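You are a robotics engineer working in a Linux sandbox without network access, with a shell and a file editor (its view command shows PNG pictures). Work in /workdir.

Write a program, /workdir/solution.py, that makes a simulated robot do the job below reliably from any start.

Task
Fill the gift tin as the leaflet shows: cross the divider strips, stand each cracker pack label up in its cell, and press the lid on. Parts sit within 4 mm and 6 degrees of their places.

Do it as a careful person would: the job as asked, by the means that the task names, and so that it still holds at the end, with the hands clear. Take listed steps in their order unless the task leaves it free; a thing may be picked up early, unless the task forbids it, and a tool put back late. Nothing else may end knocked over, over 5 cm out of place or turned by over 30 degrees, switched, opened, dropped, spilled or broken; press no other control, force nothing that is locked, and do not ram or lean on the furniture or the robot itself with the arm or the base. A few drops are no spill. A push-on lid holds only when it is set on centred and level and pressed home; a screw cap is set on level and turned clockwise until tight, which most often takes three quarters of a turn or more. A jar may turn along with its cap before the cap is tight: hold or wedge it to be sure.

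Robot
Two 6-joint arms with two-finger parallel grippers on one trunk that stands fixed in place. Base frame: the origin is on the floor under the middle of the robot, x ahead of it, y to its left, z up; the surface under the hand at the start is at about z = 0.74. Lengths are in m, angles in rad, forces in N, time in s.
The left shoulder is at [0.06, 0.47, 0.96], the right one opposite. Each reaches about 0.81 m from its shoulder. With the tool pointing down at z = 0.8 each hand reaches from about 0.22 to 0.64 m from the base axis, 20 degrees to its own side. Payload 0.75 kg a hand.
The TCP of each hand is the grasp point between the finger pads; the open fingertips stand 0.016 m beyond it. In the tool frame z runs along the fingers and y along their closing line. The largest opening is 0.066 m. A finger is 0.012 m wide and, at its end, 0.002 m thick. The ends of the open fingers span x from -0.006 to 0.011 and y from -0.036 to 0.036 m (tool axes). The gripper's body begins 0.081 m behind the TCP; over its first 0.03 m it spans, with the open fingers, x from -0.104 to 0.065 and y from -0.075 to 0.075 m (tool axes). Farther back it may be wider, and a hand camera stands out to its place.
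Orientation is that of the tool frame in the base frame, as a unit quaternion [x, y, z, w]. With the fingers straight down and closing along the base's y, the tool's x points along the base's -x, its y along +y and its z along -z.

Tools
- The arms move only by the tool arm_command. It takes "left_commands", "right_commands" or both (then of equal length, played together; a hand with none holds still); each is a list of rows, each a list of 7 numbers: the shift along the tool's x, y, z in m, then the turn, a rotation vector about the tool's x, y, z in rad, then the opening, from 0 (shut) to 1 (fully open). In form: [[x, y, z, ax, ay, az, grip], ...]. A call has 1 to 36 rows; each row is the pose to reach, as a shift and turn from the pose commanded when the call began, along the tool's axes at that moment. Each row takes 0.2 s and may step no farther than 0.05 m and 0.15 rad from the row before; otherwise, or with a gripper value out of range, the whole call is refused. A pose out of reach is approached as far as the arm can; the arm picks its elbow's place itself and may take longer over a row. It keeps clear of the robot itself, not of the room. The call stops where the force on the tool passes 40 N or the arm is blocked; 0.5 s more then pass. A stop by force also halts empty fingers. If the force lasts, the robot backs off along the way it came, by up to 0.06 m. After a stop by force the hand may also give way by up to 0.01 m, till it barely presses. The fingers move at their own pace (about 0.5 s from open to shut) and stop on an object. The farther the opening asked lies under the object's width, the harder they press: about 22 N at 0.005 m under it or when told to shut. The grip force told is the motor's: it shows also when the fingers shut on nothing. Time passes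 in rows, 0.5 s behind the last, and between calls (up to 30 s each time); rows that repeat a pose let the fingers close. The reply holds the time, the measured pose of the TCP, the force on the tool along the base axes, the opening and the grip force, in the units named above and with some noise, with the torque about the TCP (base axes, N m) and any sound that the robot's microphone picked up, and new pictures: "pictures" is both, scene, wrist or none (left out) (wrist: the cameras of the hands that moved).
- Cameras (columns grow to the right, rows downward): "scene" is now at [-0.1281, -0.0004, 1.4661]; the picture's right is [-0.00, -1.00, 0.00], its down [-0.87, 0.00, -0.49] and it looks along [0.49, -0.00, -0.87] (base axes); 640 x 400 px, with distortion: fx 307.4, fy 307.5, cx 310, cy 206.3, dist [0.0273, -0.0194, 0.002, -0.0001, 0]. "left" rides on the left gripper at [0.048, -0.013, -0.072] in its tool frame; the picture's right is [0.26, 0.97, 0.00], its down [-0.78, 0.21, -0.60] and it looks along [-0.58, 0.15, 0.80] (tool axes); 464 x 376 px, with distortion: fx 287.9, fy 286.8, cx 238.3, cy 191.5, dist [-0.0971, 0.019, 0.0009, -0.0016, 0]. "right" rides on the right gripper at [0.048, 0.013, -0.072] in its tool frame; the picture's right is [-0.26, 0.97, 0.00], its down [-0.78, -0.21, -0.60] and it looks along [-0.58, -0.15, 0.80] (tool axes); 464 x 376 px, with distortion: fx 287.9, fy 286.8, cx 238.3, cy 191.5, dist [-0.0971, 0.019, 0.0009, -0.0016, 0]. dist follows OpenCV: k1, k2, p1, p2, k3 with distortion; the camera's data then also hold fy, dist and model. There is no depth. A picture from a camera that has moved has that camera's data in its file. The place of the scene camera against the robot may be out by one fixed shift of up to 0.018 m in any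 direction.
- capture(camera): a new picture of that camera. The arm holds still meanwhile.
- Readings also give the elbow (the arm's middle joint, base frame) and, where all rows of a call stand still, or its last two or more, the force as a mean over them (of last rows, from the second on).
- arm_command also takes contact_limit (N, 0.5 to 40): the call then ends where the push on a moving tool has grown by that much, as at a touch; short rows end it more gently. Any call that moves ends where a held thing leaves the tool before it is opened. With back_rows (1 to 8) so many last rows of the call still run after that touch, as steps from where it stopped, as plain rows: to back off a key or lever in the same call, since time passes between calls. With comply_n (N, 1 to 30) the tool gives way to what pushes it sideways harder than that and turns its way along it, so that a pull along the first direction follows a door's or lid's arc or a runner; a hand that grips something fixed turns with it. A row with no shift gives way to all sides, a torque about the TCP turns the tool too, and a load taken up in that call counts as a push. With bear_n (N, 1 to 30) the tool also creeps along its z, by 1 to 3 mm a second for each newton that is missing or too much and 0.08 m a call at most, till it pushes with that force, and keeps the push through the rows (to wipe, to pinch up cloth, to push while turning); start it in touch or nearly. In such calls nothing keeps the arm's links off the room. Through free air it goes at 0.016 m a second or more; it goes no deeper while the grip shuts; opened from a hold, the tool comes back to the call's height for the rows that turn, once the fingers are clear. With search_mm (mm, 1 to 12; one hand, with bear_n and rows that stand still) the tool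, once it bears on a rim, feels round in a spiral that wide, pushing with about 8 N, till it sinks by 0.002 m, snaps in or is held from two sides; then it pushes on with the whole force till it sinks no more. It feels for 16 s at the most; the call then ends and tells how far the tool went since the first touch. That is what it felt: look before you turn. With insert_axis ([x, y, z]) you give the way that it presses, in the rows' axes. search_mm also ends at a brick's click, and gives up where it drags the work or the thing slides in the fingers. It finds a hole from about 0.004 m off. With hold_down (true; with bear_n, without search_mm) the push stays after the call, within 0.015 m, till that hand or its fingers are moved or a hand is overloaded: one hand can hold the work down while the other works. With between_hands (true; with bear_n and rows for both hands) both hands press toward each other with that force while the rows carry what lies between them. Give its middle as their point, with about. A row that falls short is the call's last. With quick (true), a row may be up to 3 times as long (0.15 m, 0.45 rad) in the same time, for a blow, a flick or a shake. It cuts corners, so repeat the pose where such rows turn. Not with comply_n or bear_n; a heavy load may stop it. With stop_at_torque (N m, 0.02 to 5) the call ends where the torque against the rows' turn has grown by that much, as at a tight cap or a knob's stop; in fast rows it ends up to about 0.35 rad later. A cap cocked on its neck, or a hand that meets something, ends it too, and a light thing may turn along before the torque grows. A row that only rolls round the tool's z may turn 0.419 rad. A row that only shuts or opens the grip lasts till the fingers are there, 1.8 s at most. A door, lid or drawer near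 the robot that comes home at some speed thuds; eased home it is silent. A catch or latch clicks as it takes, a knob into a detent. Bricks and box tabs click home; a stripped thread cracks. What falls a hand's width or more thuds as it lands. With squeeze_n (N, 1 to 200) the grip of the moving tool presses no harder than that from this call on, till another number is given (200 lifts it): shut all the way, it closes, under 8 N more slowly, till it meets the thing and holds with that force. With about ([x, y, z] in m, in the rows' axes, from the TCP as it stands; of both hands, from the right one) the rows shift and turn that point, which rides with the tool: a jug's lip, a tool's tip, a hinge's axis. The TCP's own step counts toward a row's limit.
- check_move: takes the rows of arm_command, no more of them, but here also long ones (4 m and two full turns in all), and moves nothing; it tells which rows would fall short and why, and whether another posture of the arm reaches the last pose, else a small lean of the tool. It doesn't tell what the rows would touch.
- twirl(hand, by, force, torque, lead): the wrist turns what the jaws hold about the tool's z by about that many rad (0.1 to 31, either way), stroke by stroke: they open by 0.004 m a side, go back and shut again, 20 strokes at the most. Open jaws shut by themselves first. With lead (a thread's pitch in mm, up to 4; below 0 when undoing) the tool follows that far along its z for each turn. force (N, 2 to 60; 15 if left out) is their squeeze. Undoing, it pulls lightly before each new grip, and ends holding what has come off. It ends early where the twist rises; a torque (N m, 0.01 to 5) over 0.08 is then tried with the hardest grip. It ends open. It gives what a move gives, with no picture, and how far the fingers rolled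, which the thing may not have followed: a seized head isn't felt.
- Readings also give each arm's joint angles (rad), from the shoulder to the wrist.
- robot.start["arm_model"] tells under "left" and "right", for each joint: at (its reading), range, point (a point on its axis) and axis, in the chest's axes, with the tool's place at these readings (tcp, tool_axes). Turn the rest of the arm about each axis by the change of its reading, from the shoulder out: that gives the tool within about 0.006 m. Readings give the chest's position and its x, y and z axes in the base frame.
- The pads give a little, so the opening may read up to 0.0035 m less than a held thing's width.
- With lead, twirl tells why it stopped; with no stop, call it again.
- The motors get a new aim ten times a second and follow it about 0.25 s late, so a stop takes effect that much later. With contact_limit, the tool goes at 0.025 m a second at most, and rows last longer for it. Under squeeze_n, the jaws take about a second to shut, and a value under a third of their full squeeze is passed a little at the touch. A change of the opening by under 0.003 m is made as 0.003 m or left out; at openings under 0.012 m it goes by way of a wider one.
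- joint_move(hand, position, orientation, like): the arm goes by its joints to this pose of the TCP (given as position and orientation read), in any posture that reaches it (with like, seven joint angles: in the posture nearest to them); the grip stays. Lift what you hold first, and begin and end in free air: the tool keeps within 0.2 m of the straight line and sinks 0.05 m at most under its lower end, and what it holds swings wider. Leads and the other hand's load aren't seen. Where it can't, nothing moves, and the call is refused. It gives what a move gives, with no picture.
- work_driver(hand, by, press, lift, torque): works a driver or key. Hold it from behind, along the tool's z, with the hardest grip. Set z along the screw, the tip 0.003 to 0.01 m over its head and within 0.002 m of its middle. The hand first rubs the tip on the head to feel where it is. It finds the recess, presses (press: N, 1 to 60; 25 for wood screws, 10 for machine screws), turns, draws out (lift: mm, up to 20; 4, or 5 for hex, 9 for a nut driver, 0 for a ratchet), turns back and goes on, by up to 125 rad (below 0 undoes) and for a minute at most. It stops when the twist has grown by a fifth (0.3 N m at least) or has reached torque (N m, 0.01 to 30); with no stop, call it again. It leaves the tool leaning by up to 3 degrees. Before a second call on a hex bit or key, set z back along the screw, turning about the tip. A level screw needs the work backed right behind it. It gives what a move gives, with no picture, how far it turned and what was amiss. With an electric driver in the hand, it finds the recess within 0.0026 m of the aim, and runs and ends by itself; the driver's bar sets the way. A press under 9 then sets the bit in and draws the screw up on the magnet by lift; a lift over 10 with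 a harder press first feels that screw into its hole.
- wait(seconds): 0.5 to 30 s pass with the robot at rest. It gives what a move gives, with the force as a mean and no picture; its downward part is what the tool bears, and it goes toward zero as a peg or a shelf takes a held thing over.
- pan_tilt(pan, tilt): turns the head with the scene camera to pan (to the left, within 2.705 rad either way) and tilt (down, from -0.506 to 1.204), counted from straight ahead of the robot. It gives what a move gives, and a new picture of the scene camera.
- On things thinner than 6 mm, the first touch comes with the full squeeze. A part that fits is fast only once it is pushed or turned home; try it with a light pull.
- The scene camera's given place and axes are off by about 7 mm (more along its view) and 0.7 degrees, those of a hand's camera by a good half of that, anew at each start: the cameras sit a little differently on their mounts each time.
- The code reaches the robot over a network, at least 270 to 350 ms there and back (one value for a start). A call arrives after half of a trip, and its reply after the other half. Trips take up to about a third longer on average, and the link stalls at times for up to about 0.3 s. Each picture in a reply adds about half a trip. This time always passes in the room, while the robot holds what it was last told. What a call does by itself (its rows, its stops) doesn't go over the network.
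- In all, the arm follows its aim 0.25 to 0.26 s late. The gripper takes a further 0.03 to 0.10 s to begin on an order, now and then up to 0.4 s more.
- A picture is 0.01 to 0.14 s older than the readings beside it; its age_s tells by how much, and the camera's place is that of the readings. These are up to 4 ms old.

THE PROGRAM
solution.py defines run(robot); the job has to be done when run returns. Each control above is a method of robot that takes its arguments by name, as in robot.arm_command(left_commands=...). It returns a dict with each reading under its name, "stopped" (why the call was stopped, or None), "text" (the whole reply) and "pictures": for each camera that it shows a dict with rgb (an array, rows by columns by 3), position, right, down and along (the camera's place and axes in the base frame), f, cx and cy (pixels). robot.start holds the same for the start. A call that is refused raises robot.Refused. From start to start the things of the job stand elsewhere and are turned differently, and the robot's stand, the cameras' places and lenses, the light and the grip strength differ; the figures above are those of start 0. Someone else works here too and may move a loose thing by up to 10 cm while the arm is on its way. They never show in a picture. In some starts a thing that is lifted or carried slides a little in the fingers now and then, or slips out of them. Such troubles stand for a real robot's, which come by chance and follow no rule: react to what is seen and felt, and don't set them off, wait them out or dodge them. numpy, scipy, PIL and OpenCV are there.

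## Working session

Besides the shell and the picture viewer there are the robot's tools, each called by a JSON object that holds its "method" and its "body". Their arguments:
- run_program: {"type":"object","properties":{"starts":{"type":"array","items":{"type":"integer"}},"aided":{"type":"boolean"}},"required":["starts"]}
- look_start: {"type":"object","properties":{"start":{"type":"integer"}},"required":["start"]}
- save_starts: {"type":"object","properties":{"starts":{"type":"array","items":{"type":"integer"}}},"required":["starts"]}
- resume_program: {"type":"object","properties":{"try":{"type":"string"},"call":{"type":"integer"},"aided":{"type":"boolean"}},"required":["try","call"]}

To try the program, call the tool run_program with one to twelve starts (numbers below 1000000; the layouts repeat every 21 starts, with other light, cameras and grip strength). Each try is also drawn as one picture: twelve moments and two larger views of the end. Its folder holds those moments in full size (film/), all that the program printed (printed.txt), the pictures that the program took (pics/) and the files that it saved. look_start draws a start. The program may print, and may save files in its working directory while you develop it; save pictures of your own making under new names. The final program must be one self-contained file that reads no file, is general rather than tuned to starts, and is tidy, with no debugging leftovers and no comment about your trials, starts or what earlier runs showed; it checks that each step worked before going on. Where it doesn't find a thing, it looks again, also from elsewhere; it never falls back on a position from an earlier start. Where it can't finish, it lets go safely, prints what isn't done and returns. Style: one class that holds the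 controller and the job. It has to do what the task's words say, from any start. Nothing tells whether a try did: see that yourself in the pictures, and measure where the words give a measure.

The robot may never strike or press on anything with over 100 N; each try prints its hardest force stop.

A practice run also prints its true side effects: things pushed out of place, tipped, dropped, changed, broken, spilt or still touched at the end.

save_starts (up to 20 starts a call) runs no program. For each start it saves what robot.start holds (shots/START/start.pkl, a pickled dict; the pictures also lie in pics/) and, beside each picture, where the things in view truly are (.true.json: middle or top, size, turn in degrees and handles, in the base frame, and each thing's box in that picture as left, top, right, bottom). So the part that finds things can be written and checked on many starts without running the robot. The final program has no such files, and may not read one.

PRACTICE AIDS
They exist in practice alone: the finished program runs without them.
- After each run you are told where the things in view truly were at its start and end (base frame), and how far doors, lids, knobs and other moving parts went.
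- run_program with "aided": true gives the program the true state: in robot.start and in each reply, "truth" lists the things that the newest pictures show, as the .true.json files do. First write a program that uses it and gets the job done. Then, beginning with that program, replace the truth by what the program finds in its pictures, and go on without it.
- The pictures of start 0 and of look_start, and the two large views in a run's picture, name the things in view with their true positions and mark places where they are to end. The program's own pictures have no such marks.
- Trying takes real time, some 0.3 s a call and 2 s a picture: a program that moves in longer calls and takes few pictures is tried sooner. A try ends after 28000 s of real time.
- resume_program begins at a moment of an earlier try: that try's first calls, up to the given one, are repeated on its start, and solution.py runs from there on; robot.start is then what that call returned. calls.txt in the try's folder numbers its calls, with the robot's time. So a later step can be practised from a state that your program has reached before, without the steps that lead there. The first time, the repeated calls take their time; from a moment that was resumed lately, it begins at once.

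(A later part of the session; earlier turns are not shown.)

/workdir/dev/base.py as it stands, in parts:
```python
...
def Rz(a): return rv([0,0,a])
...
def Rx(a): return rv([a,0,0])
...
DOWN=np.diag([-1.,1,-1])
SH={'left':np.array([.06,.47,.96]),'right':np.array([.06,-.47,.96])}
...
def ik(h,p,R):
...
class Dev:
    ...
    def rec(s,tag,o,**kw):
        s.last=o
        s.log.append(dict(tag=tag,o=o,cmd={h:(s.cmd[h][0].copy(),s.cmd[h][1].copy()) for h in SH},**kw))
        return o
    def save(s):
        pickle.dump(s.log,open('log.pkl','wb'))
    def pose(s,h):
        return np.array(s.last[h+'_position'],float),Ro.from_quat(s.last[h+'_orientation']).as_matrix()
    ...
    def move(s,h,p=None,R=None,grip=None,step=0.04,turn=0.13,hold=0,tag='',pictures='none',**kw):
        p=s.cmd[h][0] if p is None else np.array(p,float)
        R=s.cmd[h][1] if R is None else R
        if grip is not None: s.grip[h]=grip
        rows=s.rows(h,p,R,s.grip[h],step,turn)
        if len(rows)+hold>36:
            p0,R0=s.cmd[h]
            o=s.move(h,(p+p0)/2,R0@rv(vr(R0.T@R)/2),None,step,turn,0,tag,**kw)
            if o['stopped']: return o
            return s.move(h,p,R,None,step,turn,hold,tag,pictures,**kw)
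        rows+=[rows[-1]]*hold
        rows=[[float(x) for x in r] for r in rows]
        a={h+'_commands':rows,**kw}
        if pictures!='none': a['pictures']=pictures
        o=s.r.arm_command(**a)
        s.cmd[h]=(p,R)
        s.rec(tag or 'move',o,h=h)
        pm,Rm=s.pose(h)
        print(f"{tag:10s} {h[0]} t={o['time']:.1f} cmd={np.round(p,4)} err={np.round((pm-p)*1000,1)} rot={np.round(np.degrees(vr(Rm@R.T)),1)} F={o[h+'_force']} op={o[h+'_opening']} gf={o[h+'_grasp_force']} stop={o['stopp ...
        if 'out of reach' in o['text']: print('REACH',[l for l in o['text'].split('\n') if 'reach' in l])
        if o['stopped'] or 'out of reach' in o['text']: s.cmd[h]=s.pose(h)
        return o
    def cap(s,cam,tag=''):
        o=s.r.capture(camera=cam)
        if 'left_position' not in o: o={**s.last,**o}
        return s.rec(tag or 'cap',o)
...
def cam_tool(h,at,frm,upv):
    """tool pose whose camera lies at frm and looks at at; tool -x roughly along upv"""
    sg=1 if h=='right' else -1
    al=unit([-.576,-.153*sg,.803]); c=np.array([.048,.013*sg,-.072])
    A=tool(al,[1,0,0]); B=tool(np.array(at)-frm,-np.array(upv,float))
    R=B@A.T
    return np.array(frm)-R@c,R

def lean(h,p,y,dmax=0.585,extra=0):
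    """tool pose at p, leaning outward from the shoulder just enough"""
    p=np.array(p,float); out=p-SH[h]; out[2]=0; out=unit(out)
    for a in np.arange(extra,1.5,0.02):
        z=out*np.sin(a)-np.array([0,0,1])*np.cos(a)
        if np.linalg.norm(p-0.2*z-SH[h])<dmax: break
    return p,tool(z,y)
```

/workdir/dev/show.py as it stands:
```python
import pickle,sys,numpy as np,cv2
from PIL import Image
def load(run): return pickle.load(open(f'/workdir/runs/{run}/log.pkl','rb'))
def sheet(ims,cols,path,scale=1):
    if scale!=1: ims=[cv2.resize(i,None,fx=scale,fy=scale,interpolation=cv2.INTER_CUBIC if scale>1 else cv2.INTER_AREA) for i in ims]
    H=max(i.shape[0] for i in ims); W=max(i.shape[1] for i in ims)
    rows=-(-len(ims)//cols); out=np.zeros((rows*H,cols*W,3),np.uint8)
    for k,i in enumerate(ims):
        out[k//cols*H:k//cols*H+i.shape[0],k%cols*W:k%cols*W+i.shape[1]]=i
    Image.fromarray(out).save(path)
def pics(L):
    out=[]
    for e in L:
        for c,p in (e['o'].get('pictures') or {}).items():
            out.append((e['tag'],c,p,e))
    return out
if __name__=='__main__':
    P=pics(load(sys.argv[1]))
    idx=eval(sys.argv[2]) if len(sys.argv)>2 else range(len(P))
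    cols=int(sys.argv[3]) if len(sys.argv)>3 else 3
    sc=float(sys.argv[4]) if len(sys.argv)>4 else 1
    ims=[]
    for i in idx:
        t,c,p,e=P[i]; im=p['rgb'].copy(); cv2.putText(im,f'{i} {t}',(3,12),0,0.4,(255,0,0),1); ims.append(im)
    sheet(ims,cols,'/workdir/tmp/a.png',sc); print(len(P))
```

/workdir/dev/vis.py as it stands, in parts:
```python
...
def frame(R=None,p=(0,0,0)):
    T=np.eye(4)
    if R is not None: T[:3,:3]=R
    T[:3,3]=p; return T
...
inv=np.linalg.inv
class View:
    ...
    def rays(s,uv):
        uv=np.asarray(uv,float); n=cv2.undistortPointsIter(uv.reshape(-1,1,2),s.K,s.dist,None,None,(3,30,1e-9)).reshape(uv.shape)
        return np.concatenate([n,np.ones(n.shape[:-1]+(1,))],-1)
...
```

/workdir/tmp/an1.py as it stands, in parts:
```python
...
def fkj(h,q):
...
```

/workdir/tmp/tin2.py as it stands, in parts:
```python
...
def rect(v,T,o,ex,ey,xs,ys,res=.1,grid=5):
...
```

View /workdir/tmp/a.png

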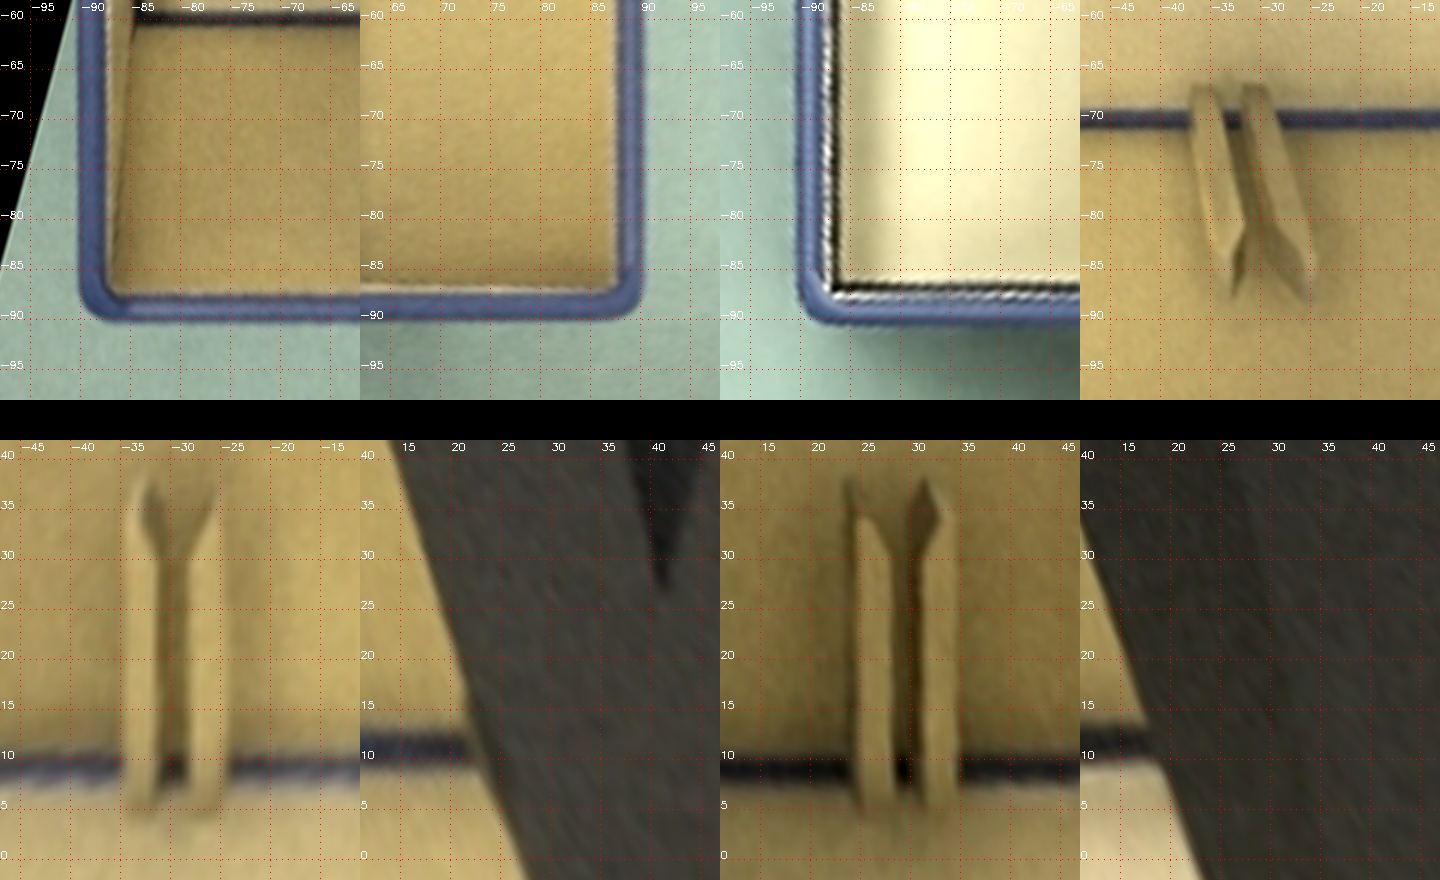

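```bash
cd /workdir; sed -i 's/^        print(f"{tag:10s}/        if not tag.startswith("_"): print(f"{tag:10s}/' dev/base.py; cat > dev/e3.py <<'E'
def run(robot):
    s=Dev(robot)
    try: go(s)
    finally: s.save()
def go(s):
    def at(tag,p,R,h='right',grip=None,pictures='wrist'):
        s.move(h,p,R,tag='_'+tag,hold=1,grip=grip,pictures=pictures)
    at('a',[0.38,0.16,1.08],DOWN,'left')
    at('a',*cam_tool('right',np.array([0.38,0.16,1.14]),np.array([0.38,-0.12,1.14]),[0,0,1]))
    for a in (0,-45,-90,-135,-180,-90,0,45,90):
        at('y%d'%a,[0.38,0.16,1.08],Rz(np.radians(a))@DOWN,'left',pictures='none'); s.cap('right','y%d'%a)
    at('b',*cam_tool('right',np.array([0.38,0.16,1.10]),np.array([0.38,-0.02,1.10]),[0,0,1]),pictures='none')
    for a in (90,0,-90):
        at('z%d'%a,[0.38,0.16,1.08],Rz(np.radians(a))@DOWN,'left',pictures='none'); s.cap('right','z%d'%a)
    at('a',[0.3,0.5,1.05],DOWN,'left',pictures='none')
    at('c',[0.3,-0.15,1.0],DOWN,pictures='none')
    at('base',[0.25,-0.1,1.0],Rz(np.radians(-90))@DOWN)
    at('base',[0.25,-0.1,0.9],Rz(np.radians(-90))@DOWN)
    at('base',[0.27,-0.2,0.95],Rz(np.radians(-90))@DOWN)
    at('base',[0.27,-0.2,0.95],Rz(np.radians(-90))@DOWN,pictures='none')
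    at('base',[0.3,-0.25,0.95],Rz(np.radians(-120))@DOWN)
    at('base',[0.3,-0.4,0.95],Rz(np.radians(-120))@DOWN)
    s.rec('pt',s.r.pan_tilt(pan=0.0,tilt=1.1))
    rng=np.random.default_rng(0)
    for h,sg in (('right',-1),('left',1)):
        for k in range(8):
            p=np.array([rng.uniform(.25,.55),sg*rng.uniform(0.03,.35),rng.uniform(.89,.97)])
            y=Rz(rng.uniform(-1,1)-sg*0.7)[:,1]
            s.move(h,*lean(h,p,y),tag='_big')
            for j in range(4):
                p=p+rng.normal(0,.012,3)
                s.move(h,*lean(h,p,Rz(rng.normal(0,.03))@Rx(rng.normal(0,.03))@y),tag='_small',step=0.01)
        s.move(h,[0.3,sg*0.5,1.05],DOWN,tag='_big')
E
cat dev/base.py dev/e3.py > solution.py
```

```text
(no output)
```

{"method": "run_program", "body": {"starts": [1,4,6], "aided": false}}

```text
start 1: the program ran to its end; ended at 193 s after 118 calls; force stops 0; side effects: none; picture: runs/007_start1/film.png
truly, at the start (base frame, m): gift tin middle [0.515, 0.04, 0.772], turned -89.0 degrees; divider strip middle [0.544, -0.11, 0.765], turned 2.0 degrees; divider strip middle [0.546, -0.144, 0.765], turned 2.0 degrees; divider strip middle [0.547, -0.178, 0.765], turned 2.0 degrees; divider strip middle [0.549, -0.212, 0.765], turned 2.0 degrees; seaweed cracker pack middle [0.653, -0.056, 0.767], turned 89.0 degrees; soy cracker pack middle [0.416, 0.275, 0.767], turned 15.0 degrees; soy cracker pack middle [0.634, 0.273, 0.767], turned 88.0 degrees; soy cracker pack middle [0.35, 0.149, 0.767], turned -107.0 degrees; seaweed cracker pack middle [0.546, 0.376, 0.767], turned -170.0 degrees; shrimp cracker pack middle [0.556, 0.292, 0.767], turned -139.0 degrees; seaweed cracker pack middle [0.564, 0.182, 0.767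], turned -69.0 degrees; seaweed cracker pack middle [0.478, 0.193, 0.767], turned -167.0 degrees; soy cracker pack middle [0.654, 0.357, 0.767], turned -47.0 degrees; tin lid middle [0.427, -0.349, 0.794], turned -87.0 degrees; strip rack middle [0.546, -0.161, 0.749], turned -88.0 degrees
truly, at the end (base frame, m): gift tin middle [0.515, 0.04, 0.772], turned -89.0 degrees; divider strip middle [0.544, -0.11, 0.765], turned 2.0 degrees; divider strip middle [0.546, -0.144, 0.765], turned 2.0 degrees; divider strip middle [0.547, -0.178, 0.765], turned 2.0 degrees; divider strip middle [0.549, -0.212, 0.765], turned 2.0 degrees; seaweed cracker pack middle [0.653, -0.056, 0.767], turned 89.0 degrees; soy cracker pack middle [0.416, 0.275, 0.767], turned 15.0 degrees; soy cracker pack middle [0.634, 0.273, 0.767], turned 88.0 degrees; soy cracker pack middle [0.35, 0.149, 0.767], turned -107.0 degrees; seaweed cracker pack middle [0.546, 0.376, 0.767], turned -170.0 degrees; shrimp cracker pack middle [0.556, 0.292, 0.767], turned -139.0 degrees; seaweed cracker pack middle [0.564, 0.182, 0.767], turned -69.0 degrees; seaweed cracker pack middle [0.478, 0.193, 0.767], turned -167.0 degrees; soy cracker pack middle [0.654, 0.357, 0.767], turned -47.0 degrees; tin lid middle [0.427, -0.349, 0.794], turned -87.0 degrees; thumb nut middle [0.48, 0.662, 0.817], turned -90.0 degrees

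start 4: the program ran to its end; ended at 194 s after 118 calls; force stops 0; side effects: none; picture: runs/007_start4/film.png
truly, at the start (base frame, m): gift tin middle [0.555, -0.091, 0.772], turned -89.0 degrees; divider strip middle [0.557, -0.22, 0.765], turned 1.0 degrees; divider strip middle [0.558, -0.254, 0.765], turned 1.0 degrees; divider strip middle [0.559, -0.288, 0.765], turned 1.0 degrees; divider strip middle [0.56, -0.322, 0.765], turned 1.0 degrees; seaweed cracker pack middle [0.224, -0.001, 0.767], turned -74.0 degrees; soy cracker pack middle [0.272, 0.289, 0.767], turned -143.0 degrees; soy cracker pack middle [0.414, 0.092, 0.767], turned -52.0 degrees; soy cracker pack middle [0.496, 0.074, 0.767], turned -12.0 degrees; seaweed cracker pack middle [0.375, 0.182, 0.767], turned -163.0 degrees; shrimp cracker pack middle [0.524, 0.313, 0.767], turned 69.0 degrees; seaweed cracker pack middle [0.576, 0.088, 0.767], turned 153.0 degrees; seaweed cracker pack middle [0.533, 0.195, 0.767], turned 176.0 degrees; soy cracker pack middle [0.711, 0.193, 0.767], turned -9.0 degrees; tin lid middle [0.488, -0.478, 0.794], turned -100.0 degrees; strip rack middle [0.558, -0.271, 0.749], turned -89.0 degrees
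truly, at the end (base frame, m): gift tin middle [0.555, -0.091, 0.772], turned -89.0 degrees; divider strip middle [0.557, -0.22, 0.765], turned 1.0 degrees; divider strip middle [0.558, -0.254, 0.765], turned 1.0 degrees; divider strip middle [0.559, -0.288, 0.765], turned 1.0 degrees; divider strip middle [0.56, -0.322, 0.765], turned 1.0 degrees; seaweed cracker pack middle [0.224, -0.001, 0.767], turned -74.0 degrees; soy cracker pack middle [0.272, 0.289, 0.767], turned -143.0 degrees; soy cracker pack middle [0.414, 0.092, 0.767], turned -52.0 degrees; soy cracker pack middle [0.496, 0.074, 0.767], turned -12.0 degrees; seaweed cracker pack middle [0.375, 0.182, 0.767], turned -163.0 degrees; shrimp cracker pack middle [0.524, 0.313, 0.767], turned 69.0 degrees; seaweed cracker pack middle [0.576, 0.088, 0.767], turned 153.0 degrees; seaweed cracker pack middle [0.533, 0.195, 0.767], turned 176.0 degrees; soy cracker pack middle [0.711, 0.193, 0.767], turned -9.0 degrees; tin lid middle [0.488, -0.478, 0.794], turned -100.0 degrees; thumb nut middle [0.48, 0.562, 0.817], turned -90.0 degrees

start 6: the program ran to its end; ended at 201 s after 118 calls; force stops 0; side effects: none; picture: runs/007_start6/film.png
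truly, at the start (base frame, m): gift tin middle [0.509, 0.008, 0.772], turned -91.0 degrees; divider strip middle [0.406, -0.123, 0.765], turned 8.0 degrees; divider strip middle [0.411, -0.157, 0.765], turned 8.0 degrees; divider strip middle [0.415, -0.19, 0.765], turned 8.0 degrees; divider strip middle [0.42, -0.224, 0.765], turned 8.0 degrees; seaweed cracker pack middle [0.442, 0.276, 0.767], turned -76.0 degrees; soy cracker pack middle [0.681, 0.336, 0.767], turned 6.0 degrees; soy cracker pack middle [0.438, 0.197, 0.767], turned 74.0 degrees; soy cracker pack middle [0.534, 0.159, 0.767], turned 44.0 degrees; seaweed cracker pack middle [0.546, 0.389, 0.767], turned 71.0 degrees; shrimp cracker pack middle [0.46, 0.398, 0.767], turned -131.0 degrees; seaweed cracker pack middle [0.301, -0.016, 0.767], turned 11.0 degrees; seaweed cracker pack middle [0.551, 0.299, 0.767], turned 176.0 degrees; soy cracker pack middle [0.231, 0.293, 0.767], turned -10.0 degrees; tin lid middle [0.437, -0.369, 0.794], turned -102.0 degrees; strip rack middle [0.413, -0.173, 0.749], turned -82.0 degrees
truly, at the end (base frame, m): gift tin middle [0.509, 0.008, 0.772], turned -91.0 degrees; divider strip middle [0.406, -0.123, 0.765], turned 8.0 degrees; divider strip middle [0.411, -0.157, 0.765], turned 8.0 degrees; divider strip middle [0.415, -0.19, 0.765], turned 8.0 degrees; divider strip middle [0.42, -0.224, 0.765], turned 8.0 degrees; seaweed cracker pack middle [0.442, 0.276, 0.767], turned -76.0 degrees; soy cracker pack middle [0.681, 0.336, 0.767], turned 6.0 degrees; soy cracker pack middle [0.438, 0.197, 0.767], turned 74.0 degrees; soy cracker pack middle [0.534, 0.159, 0.767], turned 44.0 degrees; seaweed cracker pack middle [0.546, 0.389, 0.767], turned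 71.0 degrees; shrimp cracker pack middle [0.46, 0.398, 0.767], turned -131.0 degrees; seaweed cracker pack middle [0.301, -0.016, 0.767], turned 11.0 degrees; seaweed cracker pack middle [0.551, 0.299, 0.767], turned 176.0 degrees; soy cracker pack middle [0.231, 0.293, 0.767], turned -10.0 degrees; tin lid middle [0.437, -0.369, 0.794], turned -102.0 degrees; thumb nut middle [0.48, 0.662, 0.817], turned -90.0 degrees
```

```bash
cd /workdir; r=$(ls runs | tail -1); echo $r; cut -c1-190 runs/$r/printed.txt | head -20; python3 dev/show.py $r "[5,6,7,8,9,13,14,15,16,17,19,20]" 3
```

```text
007_start6
23
```

View /workdir/tmp/a.png

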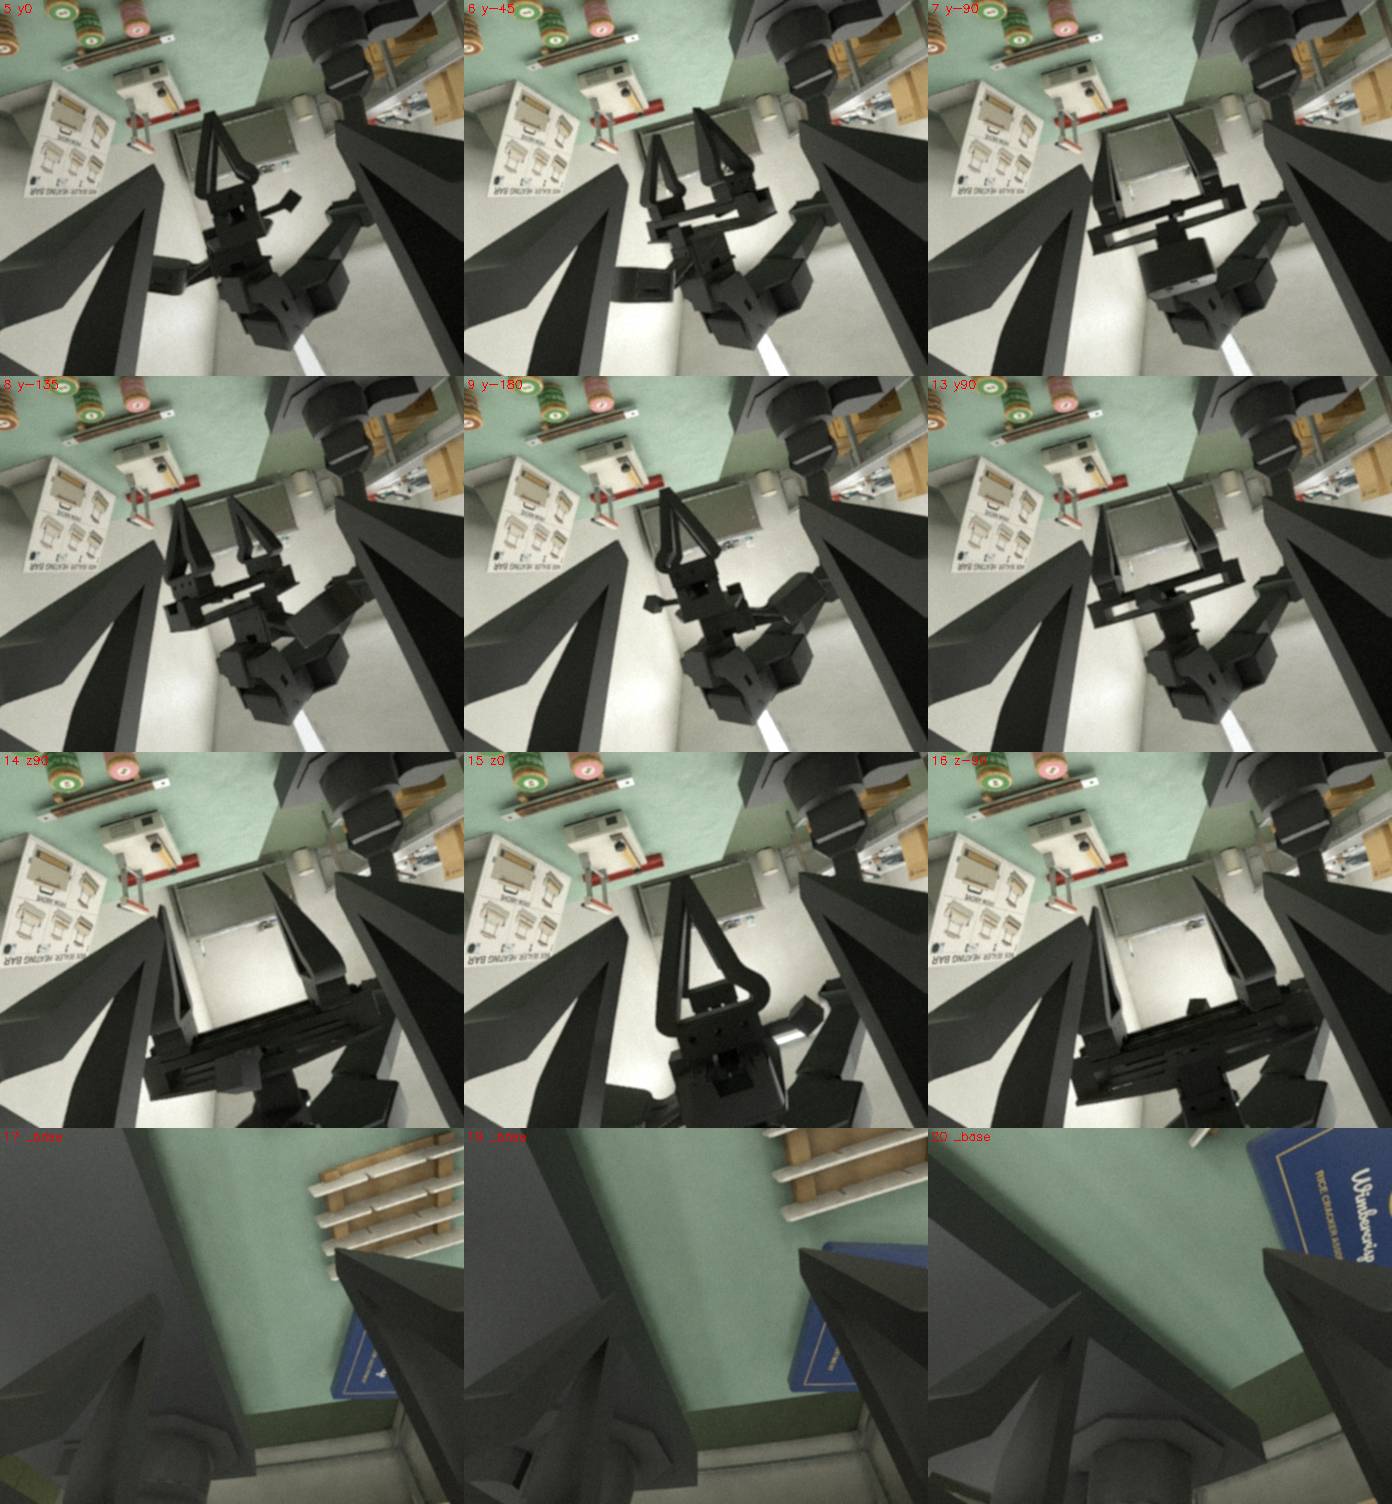

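```bash
cd /workdir; cat > tmp/grip1.py <<'E'
import sys; sys.path.insert(0,'dev'); sys.path.insert(0,'tmp')
from show import *
from vis import *
from tin2 import rect
P=pics(load('007_start1'))
def tl(e,h): o=e['o']; return frame(Ro.from_quat(o[h+'_orientation']).as_matrix(),o[h+'_position'])
ims=[]
for i,o,ex in ((5,[0,0,0],[1,0,0]),(15,[0,-35,0],[1,0,0]),(7,[0,0,0],[0,1,0]),(16,[0,0,0],[0,1,0])):
    v=View(P[i][2]); v.rgb=255*(v.rgb/255)**.6/1.3; T=inv(v.pose)@tl(P[i][3],'left')
    print(np.round(inv(T)[:3,3],3))
    ims.append(rect(v,T,o,ex,[0,0,-1],(-120,90),(-30,150),res=.3,grid=10))
sheet(ims,2,'tmp/a.png')
for i in (17,18,19,20,21,22):
    v=View(P[i][2]); print(i,np.round(v.pose[:3,3],3))
# base edge from two views
def plane(i,a,b):
    v=View(P[i][2]); r=v.rays(np.array([a,b],float))@v.pose[:3,:3].T; n=np.cross(*r); return n/np.linalg.norm(n),v.pose[:3,3]
sheet([P[i][2]['rgb'] for i in (17,18,22)],3,'tmp/b.png')
E
python3 tmp/grip1.py
```

```text
[ 0.003 -0.284 -0.06 ]
[ 0.002 -0.182 -0.022]
[-0.283 -0.004 -0.063]
[-0.182 -0.002 -0.022]
17 [ 0.26  -0.054  1.074]
18 [ 0.263 -0.051  0.98 ]
19 [ 0.283 -0.149  1.019]
20 [ 0.336 -0.212  1.02 ]
21 [ 0.334 -0.364  1.022]
22 [-0.132 -0.     1.463]
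```

View /workdir/tmp/a.png

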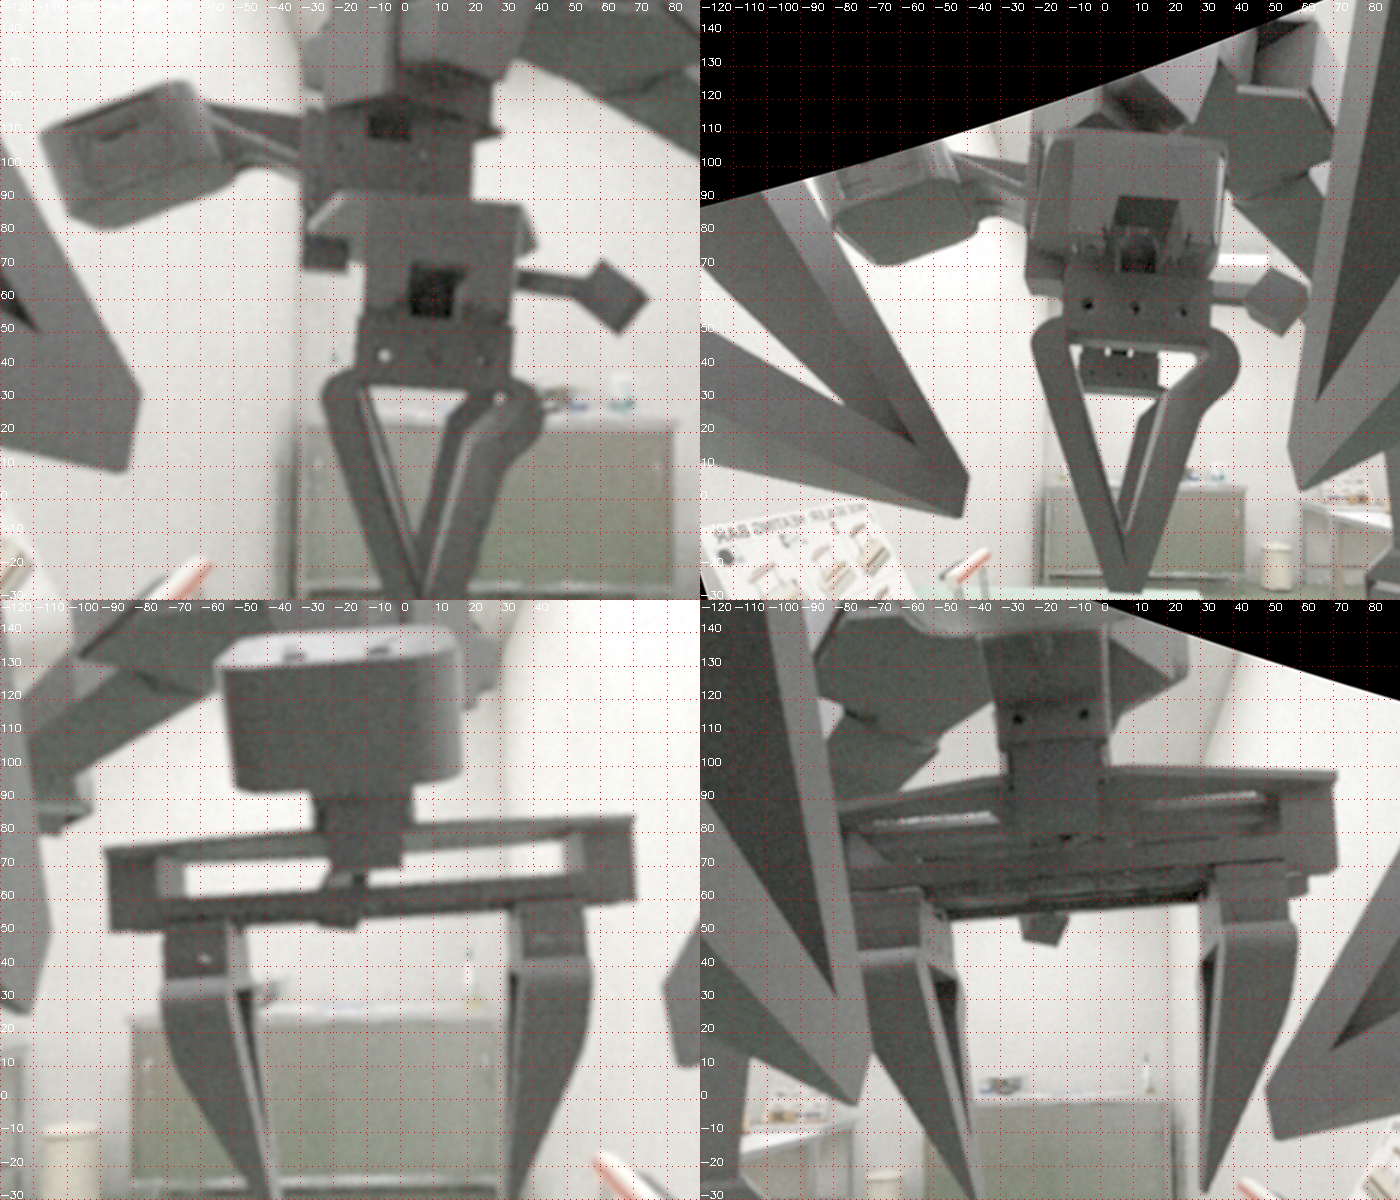

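View /workdir/tmp/b.png

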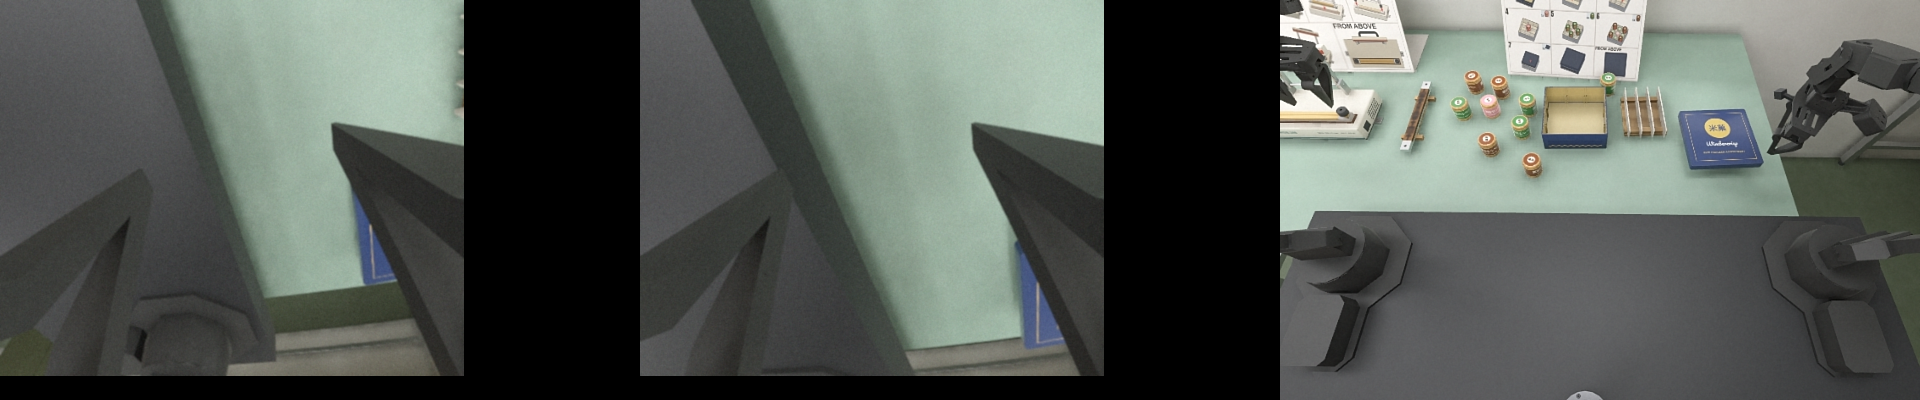

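```bash
cd /workdir; cat > tmp/an2.py <<'E'
import sys; sys.path.insert(0,'dev'); sys.path.insert(0,'tmp')
from show import *
from base import *
from an1 import fkj
import matplotlib
np.set_printoptions(linewidth=200,suppress=True,precision=1)
E
python3 -c "import matplotlib; print(matplotlib.__version__)"; cat > tmp/an2.py <<'E'
import sys; sys.path.insert(0,'dev'); sys.path.insert(0,'tmp')
from show import *
from base import *
from an1 import fkj
np.set_printoptions(linewidth=200,suppress=True,precision=1)
def grav(h,q):
    t,R,J,e,w=fkj(h,q); s=SH[h]
    pts=[((s+e)/2,0.8,1),((e+w)/2,0.73,2),(w+R[:,2]*0.09,0.85,5)]
    org=[s,s,e,w,w,w]; g=np.zeros(6)
    for c,m,last in pts:
        for j in range(last+1): g[j]+=np.cross(c-org[j],[0,0,-9.81*m])@J[3:,j]
    return g
def data(run,h):
    L=load(run); prev=None; D=[]
    for e in L[1:]:
        if e.get('h')!=h: continue
        o=e['o']; qc=ik(h,*e['cmd'][h])[0]; qr=np.delete(o[h+'_joint angles'],2)
        if qc is None: continue
        qc=np.delete(qc,2)
        if prev is not None: D.append((qc-qr,qr-prev,grav(h,qr),'small' in e['tag'],qr))
        prev=qr
    return [np.array(x) for x in zip(*D)]
if __name__=='__main__':
 for run in ('007_start1','007_start4','007_start6'):
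  for h in ('right','left'):
    E,dq,G,sm,Q=data(run,h); print(run,h)
    for j in range(6):
        m=np.abs(dq[:,j])>0.003; sg=np.sign(dq[m,j]); g=G[m,j]
        A=np.c_[np.ones(m.sum()),g,sg,sg*np.abs(g)]; y=E[m,j]*1000
        if j in(0,5): A=A[:,[0,2]]
        x=np.linalg.lstsq(A,y,rcond=None)[0]; r=y-A@x
        print('  j',j,m.sum(),'g',np.round([g.min(),g.max()],1),'coef',x,'rms',round(r.std(),1),'small',round(r[sm[m]].std(),1), 'stuck range',np.round([E[~m,j].min()*1000,E[~m,j].max()*1000]) if (~m).any() else '')
E
python3 tmp/an2.py
```

```text
007_start1 right
  j 0 45 g [0. 0.] coef [1.9 1.3] rms 2.8 small 2.8 stuck range [-3.  0.]
  j 1 42 g [2.2 8.8] coef [ 9.6 -2.3  4.7  1.3] rms 4.8 small 4.8 stuck range [-14.  14.]
  j 2 45 g [3.1 3.9] coef [  9.   -3.6 -15.3   6.9] rms 5.9 small 4.5 stuck range [-1.  6.]
  j 3 13 g [-0.5  0. ] coef [  -2.2  706.9    1.5 -702.1] rms 2.5 small 2.4 stuck range [-14.   3.]
  j 4 45 g [-0.   0.3] coef [  2.4  -0.2   3.2 -16.2] rms 4.4 small 3.7 stuck range [ 2. 11.]
  j 5 46 g [-0.  0.] coef [4.2 2.5] rms 4.9 small 5.1 stuck range [-4.  2.]
007_start1 left
  j 0 35 g [0. 0.] coef [-0.4  2.2] rms 2.5 small 1.9 stuck range [-7.  4.]
  j 1 34 g [2.5 8.2] coef [ 6.1 -2.6 -0.9  1.9] rms 3.9 small 2.5 stuck range [-27.  -1.]
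  j 2 40 g [2.9 3.6] coef [20.3 -5.4 35.2 -8.4] rms 6.1 small 4.8 stuck range [-6. 14.]
  j 3 6 g [-0.  0.] coef [   0.1 1649.1   -0.9  432.8] rms 0.3 small 0.1 stuck range [-3.  7.]
  j 4 42 g [-0.  0.] coef [ -1.4 288.1   3.1  25.6] rms 3.9 small 3.6 stuck range [-9.  5.]
  j 5 50 g [-0.  0.] coef [-0.7  3.2] rms 3.7 small 3.6 stuck range [-0.  5.]
007_start4 right
  j 0 46 g [0. 0.] coef [1.9 1. ] rms 3.8 small 2.9 stuck range [-2.  2.]
  j 1 39 g [2.2 8.9] coef [12.9 -3.1  5.9  0.8] rms 5.7 small 3.9 stuck range [-25.   7.]
  j 2 46 g [3.1 3.9] coef [-72.9  21.3  46.9 -11.6] rms 8.1 small 6.5 stuck range [-6.  8.]
  j 3 11 g [-0.5  0. ] coef [  -2.7  671.8    1.8 -688.2] rms 2.8 small 3.1 stuck range [-14.   2.]
  j 4 47 g [-0.   0.3] coef [  1.8 -47.    1.9  13.2] rms 5.8 small 5.5 stuck range [2. 8.]
  j 5 46 g [-0.  0.] coef [4.9 1.5] rms 5.1 small 4.2 stuck range [-0.  3.]
007_start4 left
  j 0 37 g [0. 0.] coef [1.6 1.7] rms 3.1 small 2.3 stuck range [-2.  3.]
  j 1 35 g [2.5 8.2] coef [ 5.9 -2.1  9.1 -0. ] rms 4.1 small 4.1 stuck range [-39.   4.]
  j 2 40 g [2.9 3.6] coef [-42.8  13.4  35.4  -9. ] rms 6.7 small 6.7 stuck range [-6. 16.]
  j 3 8 g [-0.  0.] coef [   0.  1569.3   -0.5  301.7] rms 0.4 small 0.0 stuck range [-5.  7.]
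  j 4 46 g [-0.  0.] coef [  -1.4  315.5    3.2 -117.3] rms 5.1 small 5.0 stuck range [-8.  5.]
  j 5 50 g [-0.  0.] coef [0.  3.7] rms 4.1 small 4.3 stuck range [-4. 12.]
007_start6 right
  j 0 45 g [0. 0.] coef [1.  2.4] rms 3.6 small 2.5 stuck range [-3.  0.]
  j 1 42 g [2.2 8.8] coef [12.2 -2.5  5.6  1.2] rms 3.0 small 3.0 stuck range [-21.  13.]
  j 2 45 g [3.1 3.9] coef [-45.2  12.1  25.5  -4.8] rms 5.0 small 4.9 stuck range [-4.  7.]
  j 3 10 g [-0.5  0. ] coef [  -2.2  687.     1.1 -695.3] rms 1.8 small 0.7 stuck range [-16.   3.]
  j 4 44 g [-0.   0.3] coef [  2.7 -33.2   3.1  -3.2] rms 4.2 small 4.1 stuck range [2. 9.]
  j 5 47 g [-0.  0.] coef [3.1 3.2] rms 5.3 small 4.8 stuck range [-5. -1.]
007_start6 left
  j 0 36 g [0. 0.] coef [0.2 2.6] rms 2.5 small 2.1 stuck range [-1.  4.]
  j 1 34 g [2.5 8.2] coef [ 9.2 -3.  -2.2  2.2] rms 3.8 small 3.5 stuck range [-12.   6.]
  j 2 37 g [2.9 3.6] coef [ 8.4 -2.3 29.  -6.7] rms 4.4 small 4.3 stuck range [-8. 15.]
  j 3 10 g [-0.  0.] coef [   0.4 1623.8   -0.5  270.3] rms 0.9 small 0.2 stuck range [-0. 14.]
  j 4 42 g [-0.  0.] coef [  0.4 164.    3.6 -21.4] rms 4.2 small 3.8 stuck range [-6. 10.]
  j 5 49 g [-0.  0.] coef [-1.7  4.5] rms 3.3 small 3.2 stuck range [-4.  5.]Traceback (most recent call last):
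  File "<string>", line 1, in <module>
    import matplotlib; print(matplotlib.__version__)
    ^^^^^^^^^^^^^^^^^
ModuleNotFoundError: No module named 'matplotlib'
```

```bash
cd /workdir; cat > tmp/an3.py <<'E'
from an2 import *
E,dq,G,sm,Q=data('007_start4','left')
for e,d,g,s_,q in list(zip(E,dq,G,sm,Q))[12:]:
    print('s' if s_ else 'B',' '.join(f'{a*1000:6.0f}:{b*1000:5.1f}|' for a,b in zip(d,e)),round(g[1],1),np.round(q[[1,2,4]],2).tolist())
E
cd tmp; python3 -c "
import sys; sys.path.insert(0,'../dev'); exec(open('an3.py').read())"
```

```text
B   -905:  9.6|   -702: -9.0|    920:  3.3|     15:-10.0|   -210: -4.7|    656: 13.6| 2.5 [-0.38, 1.99, 1.54]
B    652:  7.9|    103: 13.0|    288:  2.3|     -7: -3.0|   -417:  0.3|  -1026:  2.8| 2.8 [-0.28, 2.28, 1.12]
s    -55: -1.5|      2: -4.1|     64:  9.8|     -1: -2.0|    -52: -4.1|    -72: -7.3| 2.7 [-0.27, 2.34, 1.07]
s      5:  9.6|     37:  6.5|      0: -6.4|      3: -5.0|    -32: -3.5|    -22:  0.3| 2.8 [-0.24, 2.34, 1.04]
s      5:  7.0|     33:  6.8|    -40: -6.6|      0: -5.0|     -2:  5.4|      0: 12.1| 3.1 [-0.2, 2.3, 1.04]
s    -23: -3.2|      5:  1.1|   -101: -8.9|     -3: -2.0|    103:  6.4|     -2: -4.0| 3.2 [-0.2, 2.2, 1.14]
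B   -113:  0.0|    574:  8.7|   -601:-17.7|      0: -2.0|     23: 11.6|     38:  6.2| 6.5 [0.38, 1.6, 1.16]
s    -70: -3.8|    -31:-22.0|     74:  9.3|      3: -5.0|    -26: -1.7|   -122: -6.2| 6.3 [0.34, 1.67, 1.14]
s      4:  0.7|      0:-14.5|    -56: -5.5|      0: -5.0|     59:  2.6|     86:  6.9| 6.4 [0.34, 1.62, 1.2]
s     29:  2.1|     -2: -8.3|      2: 16.1|      0: -5.0|    -12:-13.3|    -35: -1.9| 6.4 [0.34, 1.62, 1.18]
s     18:  3.3|     80: -0.2|    -75:  1.4|      0: -5.0|     -3: -8.6|      5:  3.4| 6.7 [0.42, 1.54, 1.18]
B    178: -2.9|   -268:-15.9|    261:  4.3|     -3: -2.0|     10:  1.2|   1393: -1.7| 5.3 [0.15, 1.81, 1.19]
s      0: -2.1|     -2: -0.3|    -83: -5.8|      0: -2.0|     77:  3.8|      3:  2.1| 5.4 [0.15, 1.72, 1.27]
s    -28: -0.5|    101:  3.9|    -98: -5.8|     -2: -0.0|     -2: -1.5|    -26:  1.8| 6.0 [0.25, 1.62, 1.27]
s      5:  3.9|     42:  5.7|    -98: -6.4|      0: -0.0|     51:  2.3|     23:  7.6| 6.3 [0.3, 1.53, 1.32]
s     17:  4.8|      5:  2.8|   -101: -4.4|      2: -2.0|     99:  0.1|    -18: -3.1| 6.4 [0.3, 1.43, 1.42]
B    454:  1.2|    -78: -7.4|    445:  9.8|     -7:  5.0|   -368: -2.9|    643:  4.0| 5.5 [0.22, 1.87, 1.05]
s     19:  1.3|     12:  3.3|     35:  7.6|     -2:  7.0|    -56: -2.3|      7: -9.5| 5.5 [0.23, 1.91, 0.99]
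s    -10: -1.2|     66:  7.4|    -28: -9.0|      0:  7.0|    -26: -1.8|    -18: -7.7| 5.8 [0.3, 1.88, 0.97]
s      5:  5.8|     53:  4.1|    -24: -2.9|      2:  5.0|    -26: -7.6|     66: 10.3| 6.0 [0.35, 1.85, 0.94]
s     14:  4.8|     14:  1.7|      0:  4.2|     -2:  7.0|    -21: -5.3|   -101: -6.5| 6.0 [0.37, 1.85, 0.92]
B    -35: -1.7|   -261:-16.4|     68:  4.1|      0:  7.0|    199:  6.9|   -595: -6.2| 5.0 [0.11, 1.92, 1.12]
s     54:  3.6|     -1: -7.5|    -25: -9.5|      0:  7.0|     29:  8.6|     70:  5.5| 5.0 [0.1, 1.9, 1.15]
s     -5: -1.6|      5:  2.8|    -33:-10.0|      0:  7.0|     23:  3.8|    -60: -5.1| 5.1 [0.11, 1.86, 1.17]
s    -45: -0.3|      2: -1.4|    -23: -8.2|      4:  3.0|     21:  6.1|   -118: -6.0| 5.1 [0.11, 1.84, 1.19]
s      0:  3.2|      8:  3.7|     -3:  4.5|      1:  2.0|    -12: -4.6|    108:  4.3| 5.2 [0.12, 1.84, 1.18]
B      1:  2.8|    283: -1.2|   -482: -7.4|      0:  2.0|    206:  5.2|    281:  3.6| 6.9 [0.4, 1.36, 1.39]
s    -19: -2.0|     26: -0.8|    -21:  4.2|      0:  2.0|     -5: -6.8|    -26: -3.0| 7.0 [0.43, 1.34, 1.38]
s    -21:  0.1|     14: -4.1|      0:  9.6|     -3:  5.0|     -7:-15.9|    -40: -6.2| 7.0 [0.44, 1.34, 1.37]
s    -15: -1.8|     20:  1.8|    -45: -4.6|      0:  5.0|     17:  0.4|     -4:  2.7| 7.2 [0.46, 1.29, 1.39]
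s     -2:  1.2|      1: -2.9|     49: 14.3|      2:  3.0|    -58: -5.7|     32:  2.3| 7.1 [0.46, 1.34, 1.33]
B   -405:  0.7|    -73:-17.7|    115: -1.2|      1:  2.0|    -14: -3.4|   -325: -3.6| 6.7 [0.39, 1.45, 1.32]
s     24:  0.8|     65:  3.5|    -87: -9.8|      0:  2.0|      4:  1.9|     21:  6.2| 7.1 [0.46, 1.37, 1.32]
s      0:  2.9|     29:  5.4|     -2:  0.0|      7: -5.0|    -31: -5.8|     -7:  2.8| 7.2 [0.48, 1.36, 1.29]
s    -33:  2.9|     70:  4.0|    -47: -5.9|     -2: -3.0|    -14: -7.5|     28:  8.4| 7.5 [0.56, 1.32, 1.28]
s    -22:  2.1|    -28:-25.9|     89:  6.4|      0: -3.0|    -48: -2.9|    -91:  4.7| 7.3 [0.53, 1.41, 1.23]
B    357: -0.6|    112: -8.1|   -482: 10.9|     -6:  3.0|    351: -6.2|   -632: -5.7| 8.0 [0.64, 0.92, 1.58]
s     -8: -2.0|     56: -8.2|    -68: 12.7|      0:  3.0|     14: -9.9|    -42: -2.1| 8.2 [0.7, 0.86, 1.6]
s     19:  1.3|      8: -7.7|    -49: 13.9|      0:  3.0|     39: -9.6|     58:  2.2| 8.2 [0.7, 0.81, 1.63]
s    -32:  0.1|      0:-38.7|     87: 26.0|      1:  2.0|    -65:-12.7|    -54: -6.1| 8.2 [0.7, 0.9, 1.57]
s    -12: -2.9|     -3:-12.3|    -73: 10.9|      0:  2.0|     63:-11.0|    -30: -5.6| 8.2 [0.7, 0.82, 1.63]
B   -902:  4.6|  -1082: -6.0|   1166:  5.3|      9: -7.0|    -98:  2.3|    615:  2.6| 2.5 [-0.38, 1.99, 1.53]
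```

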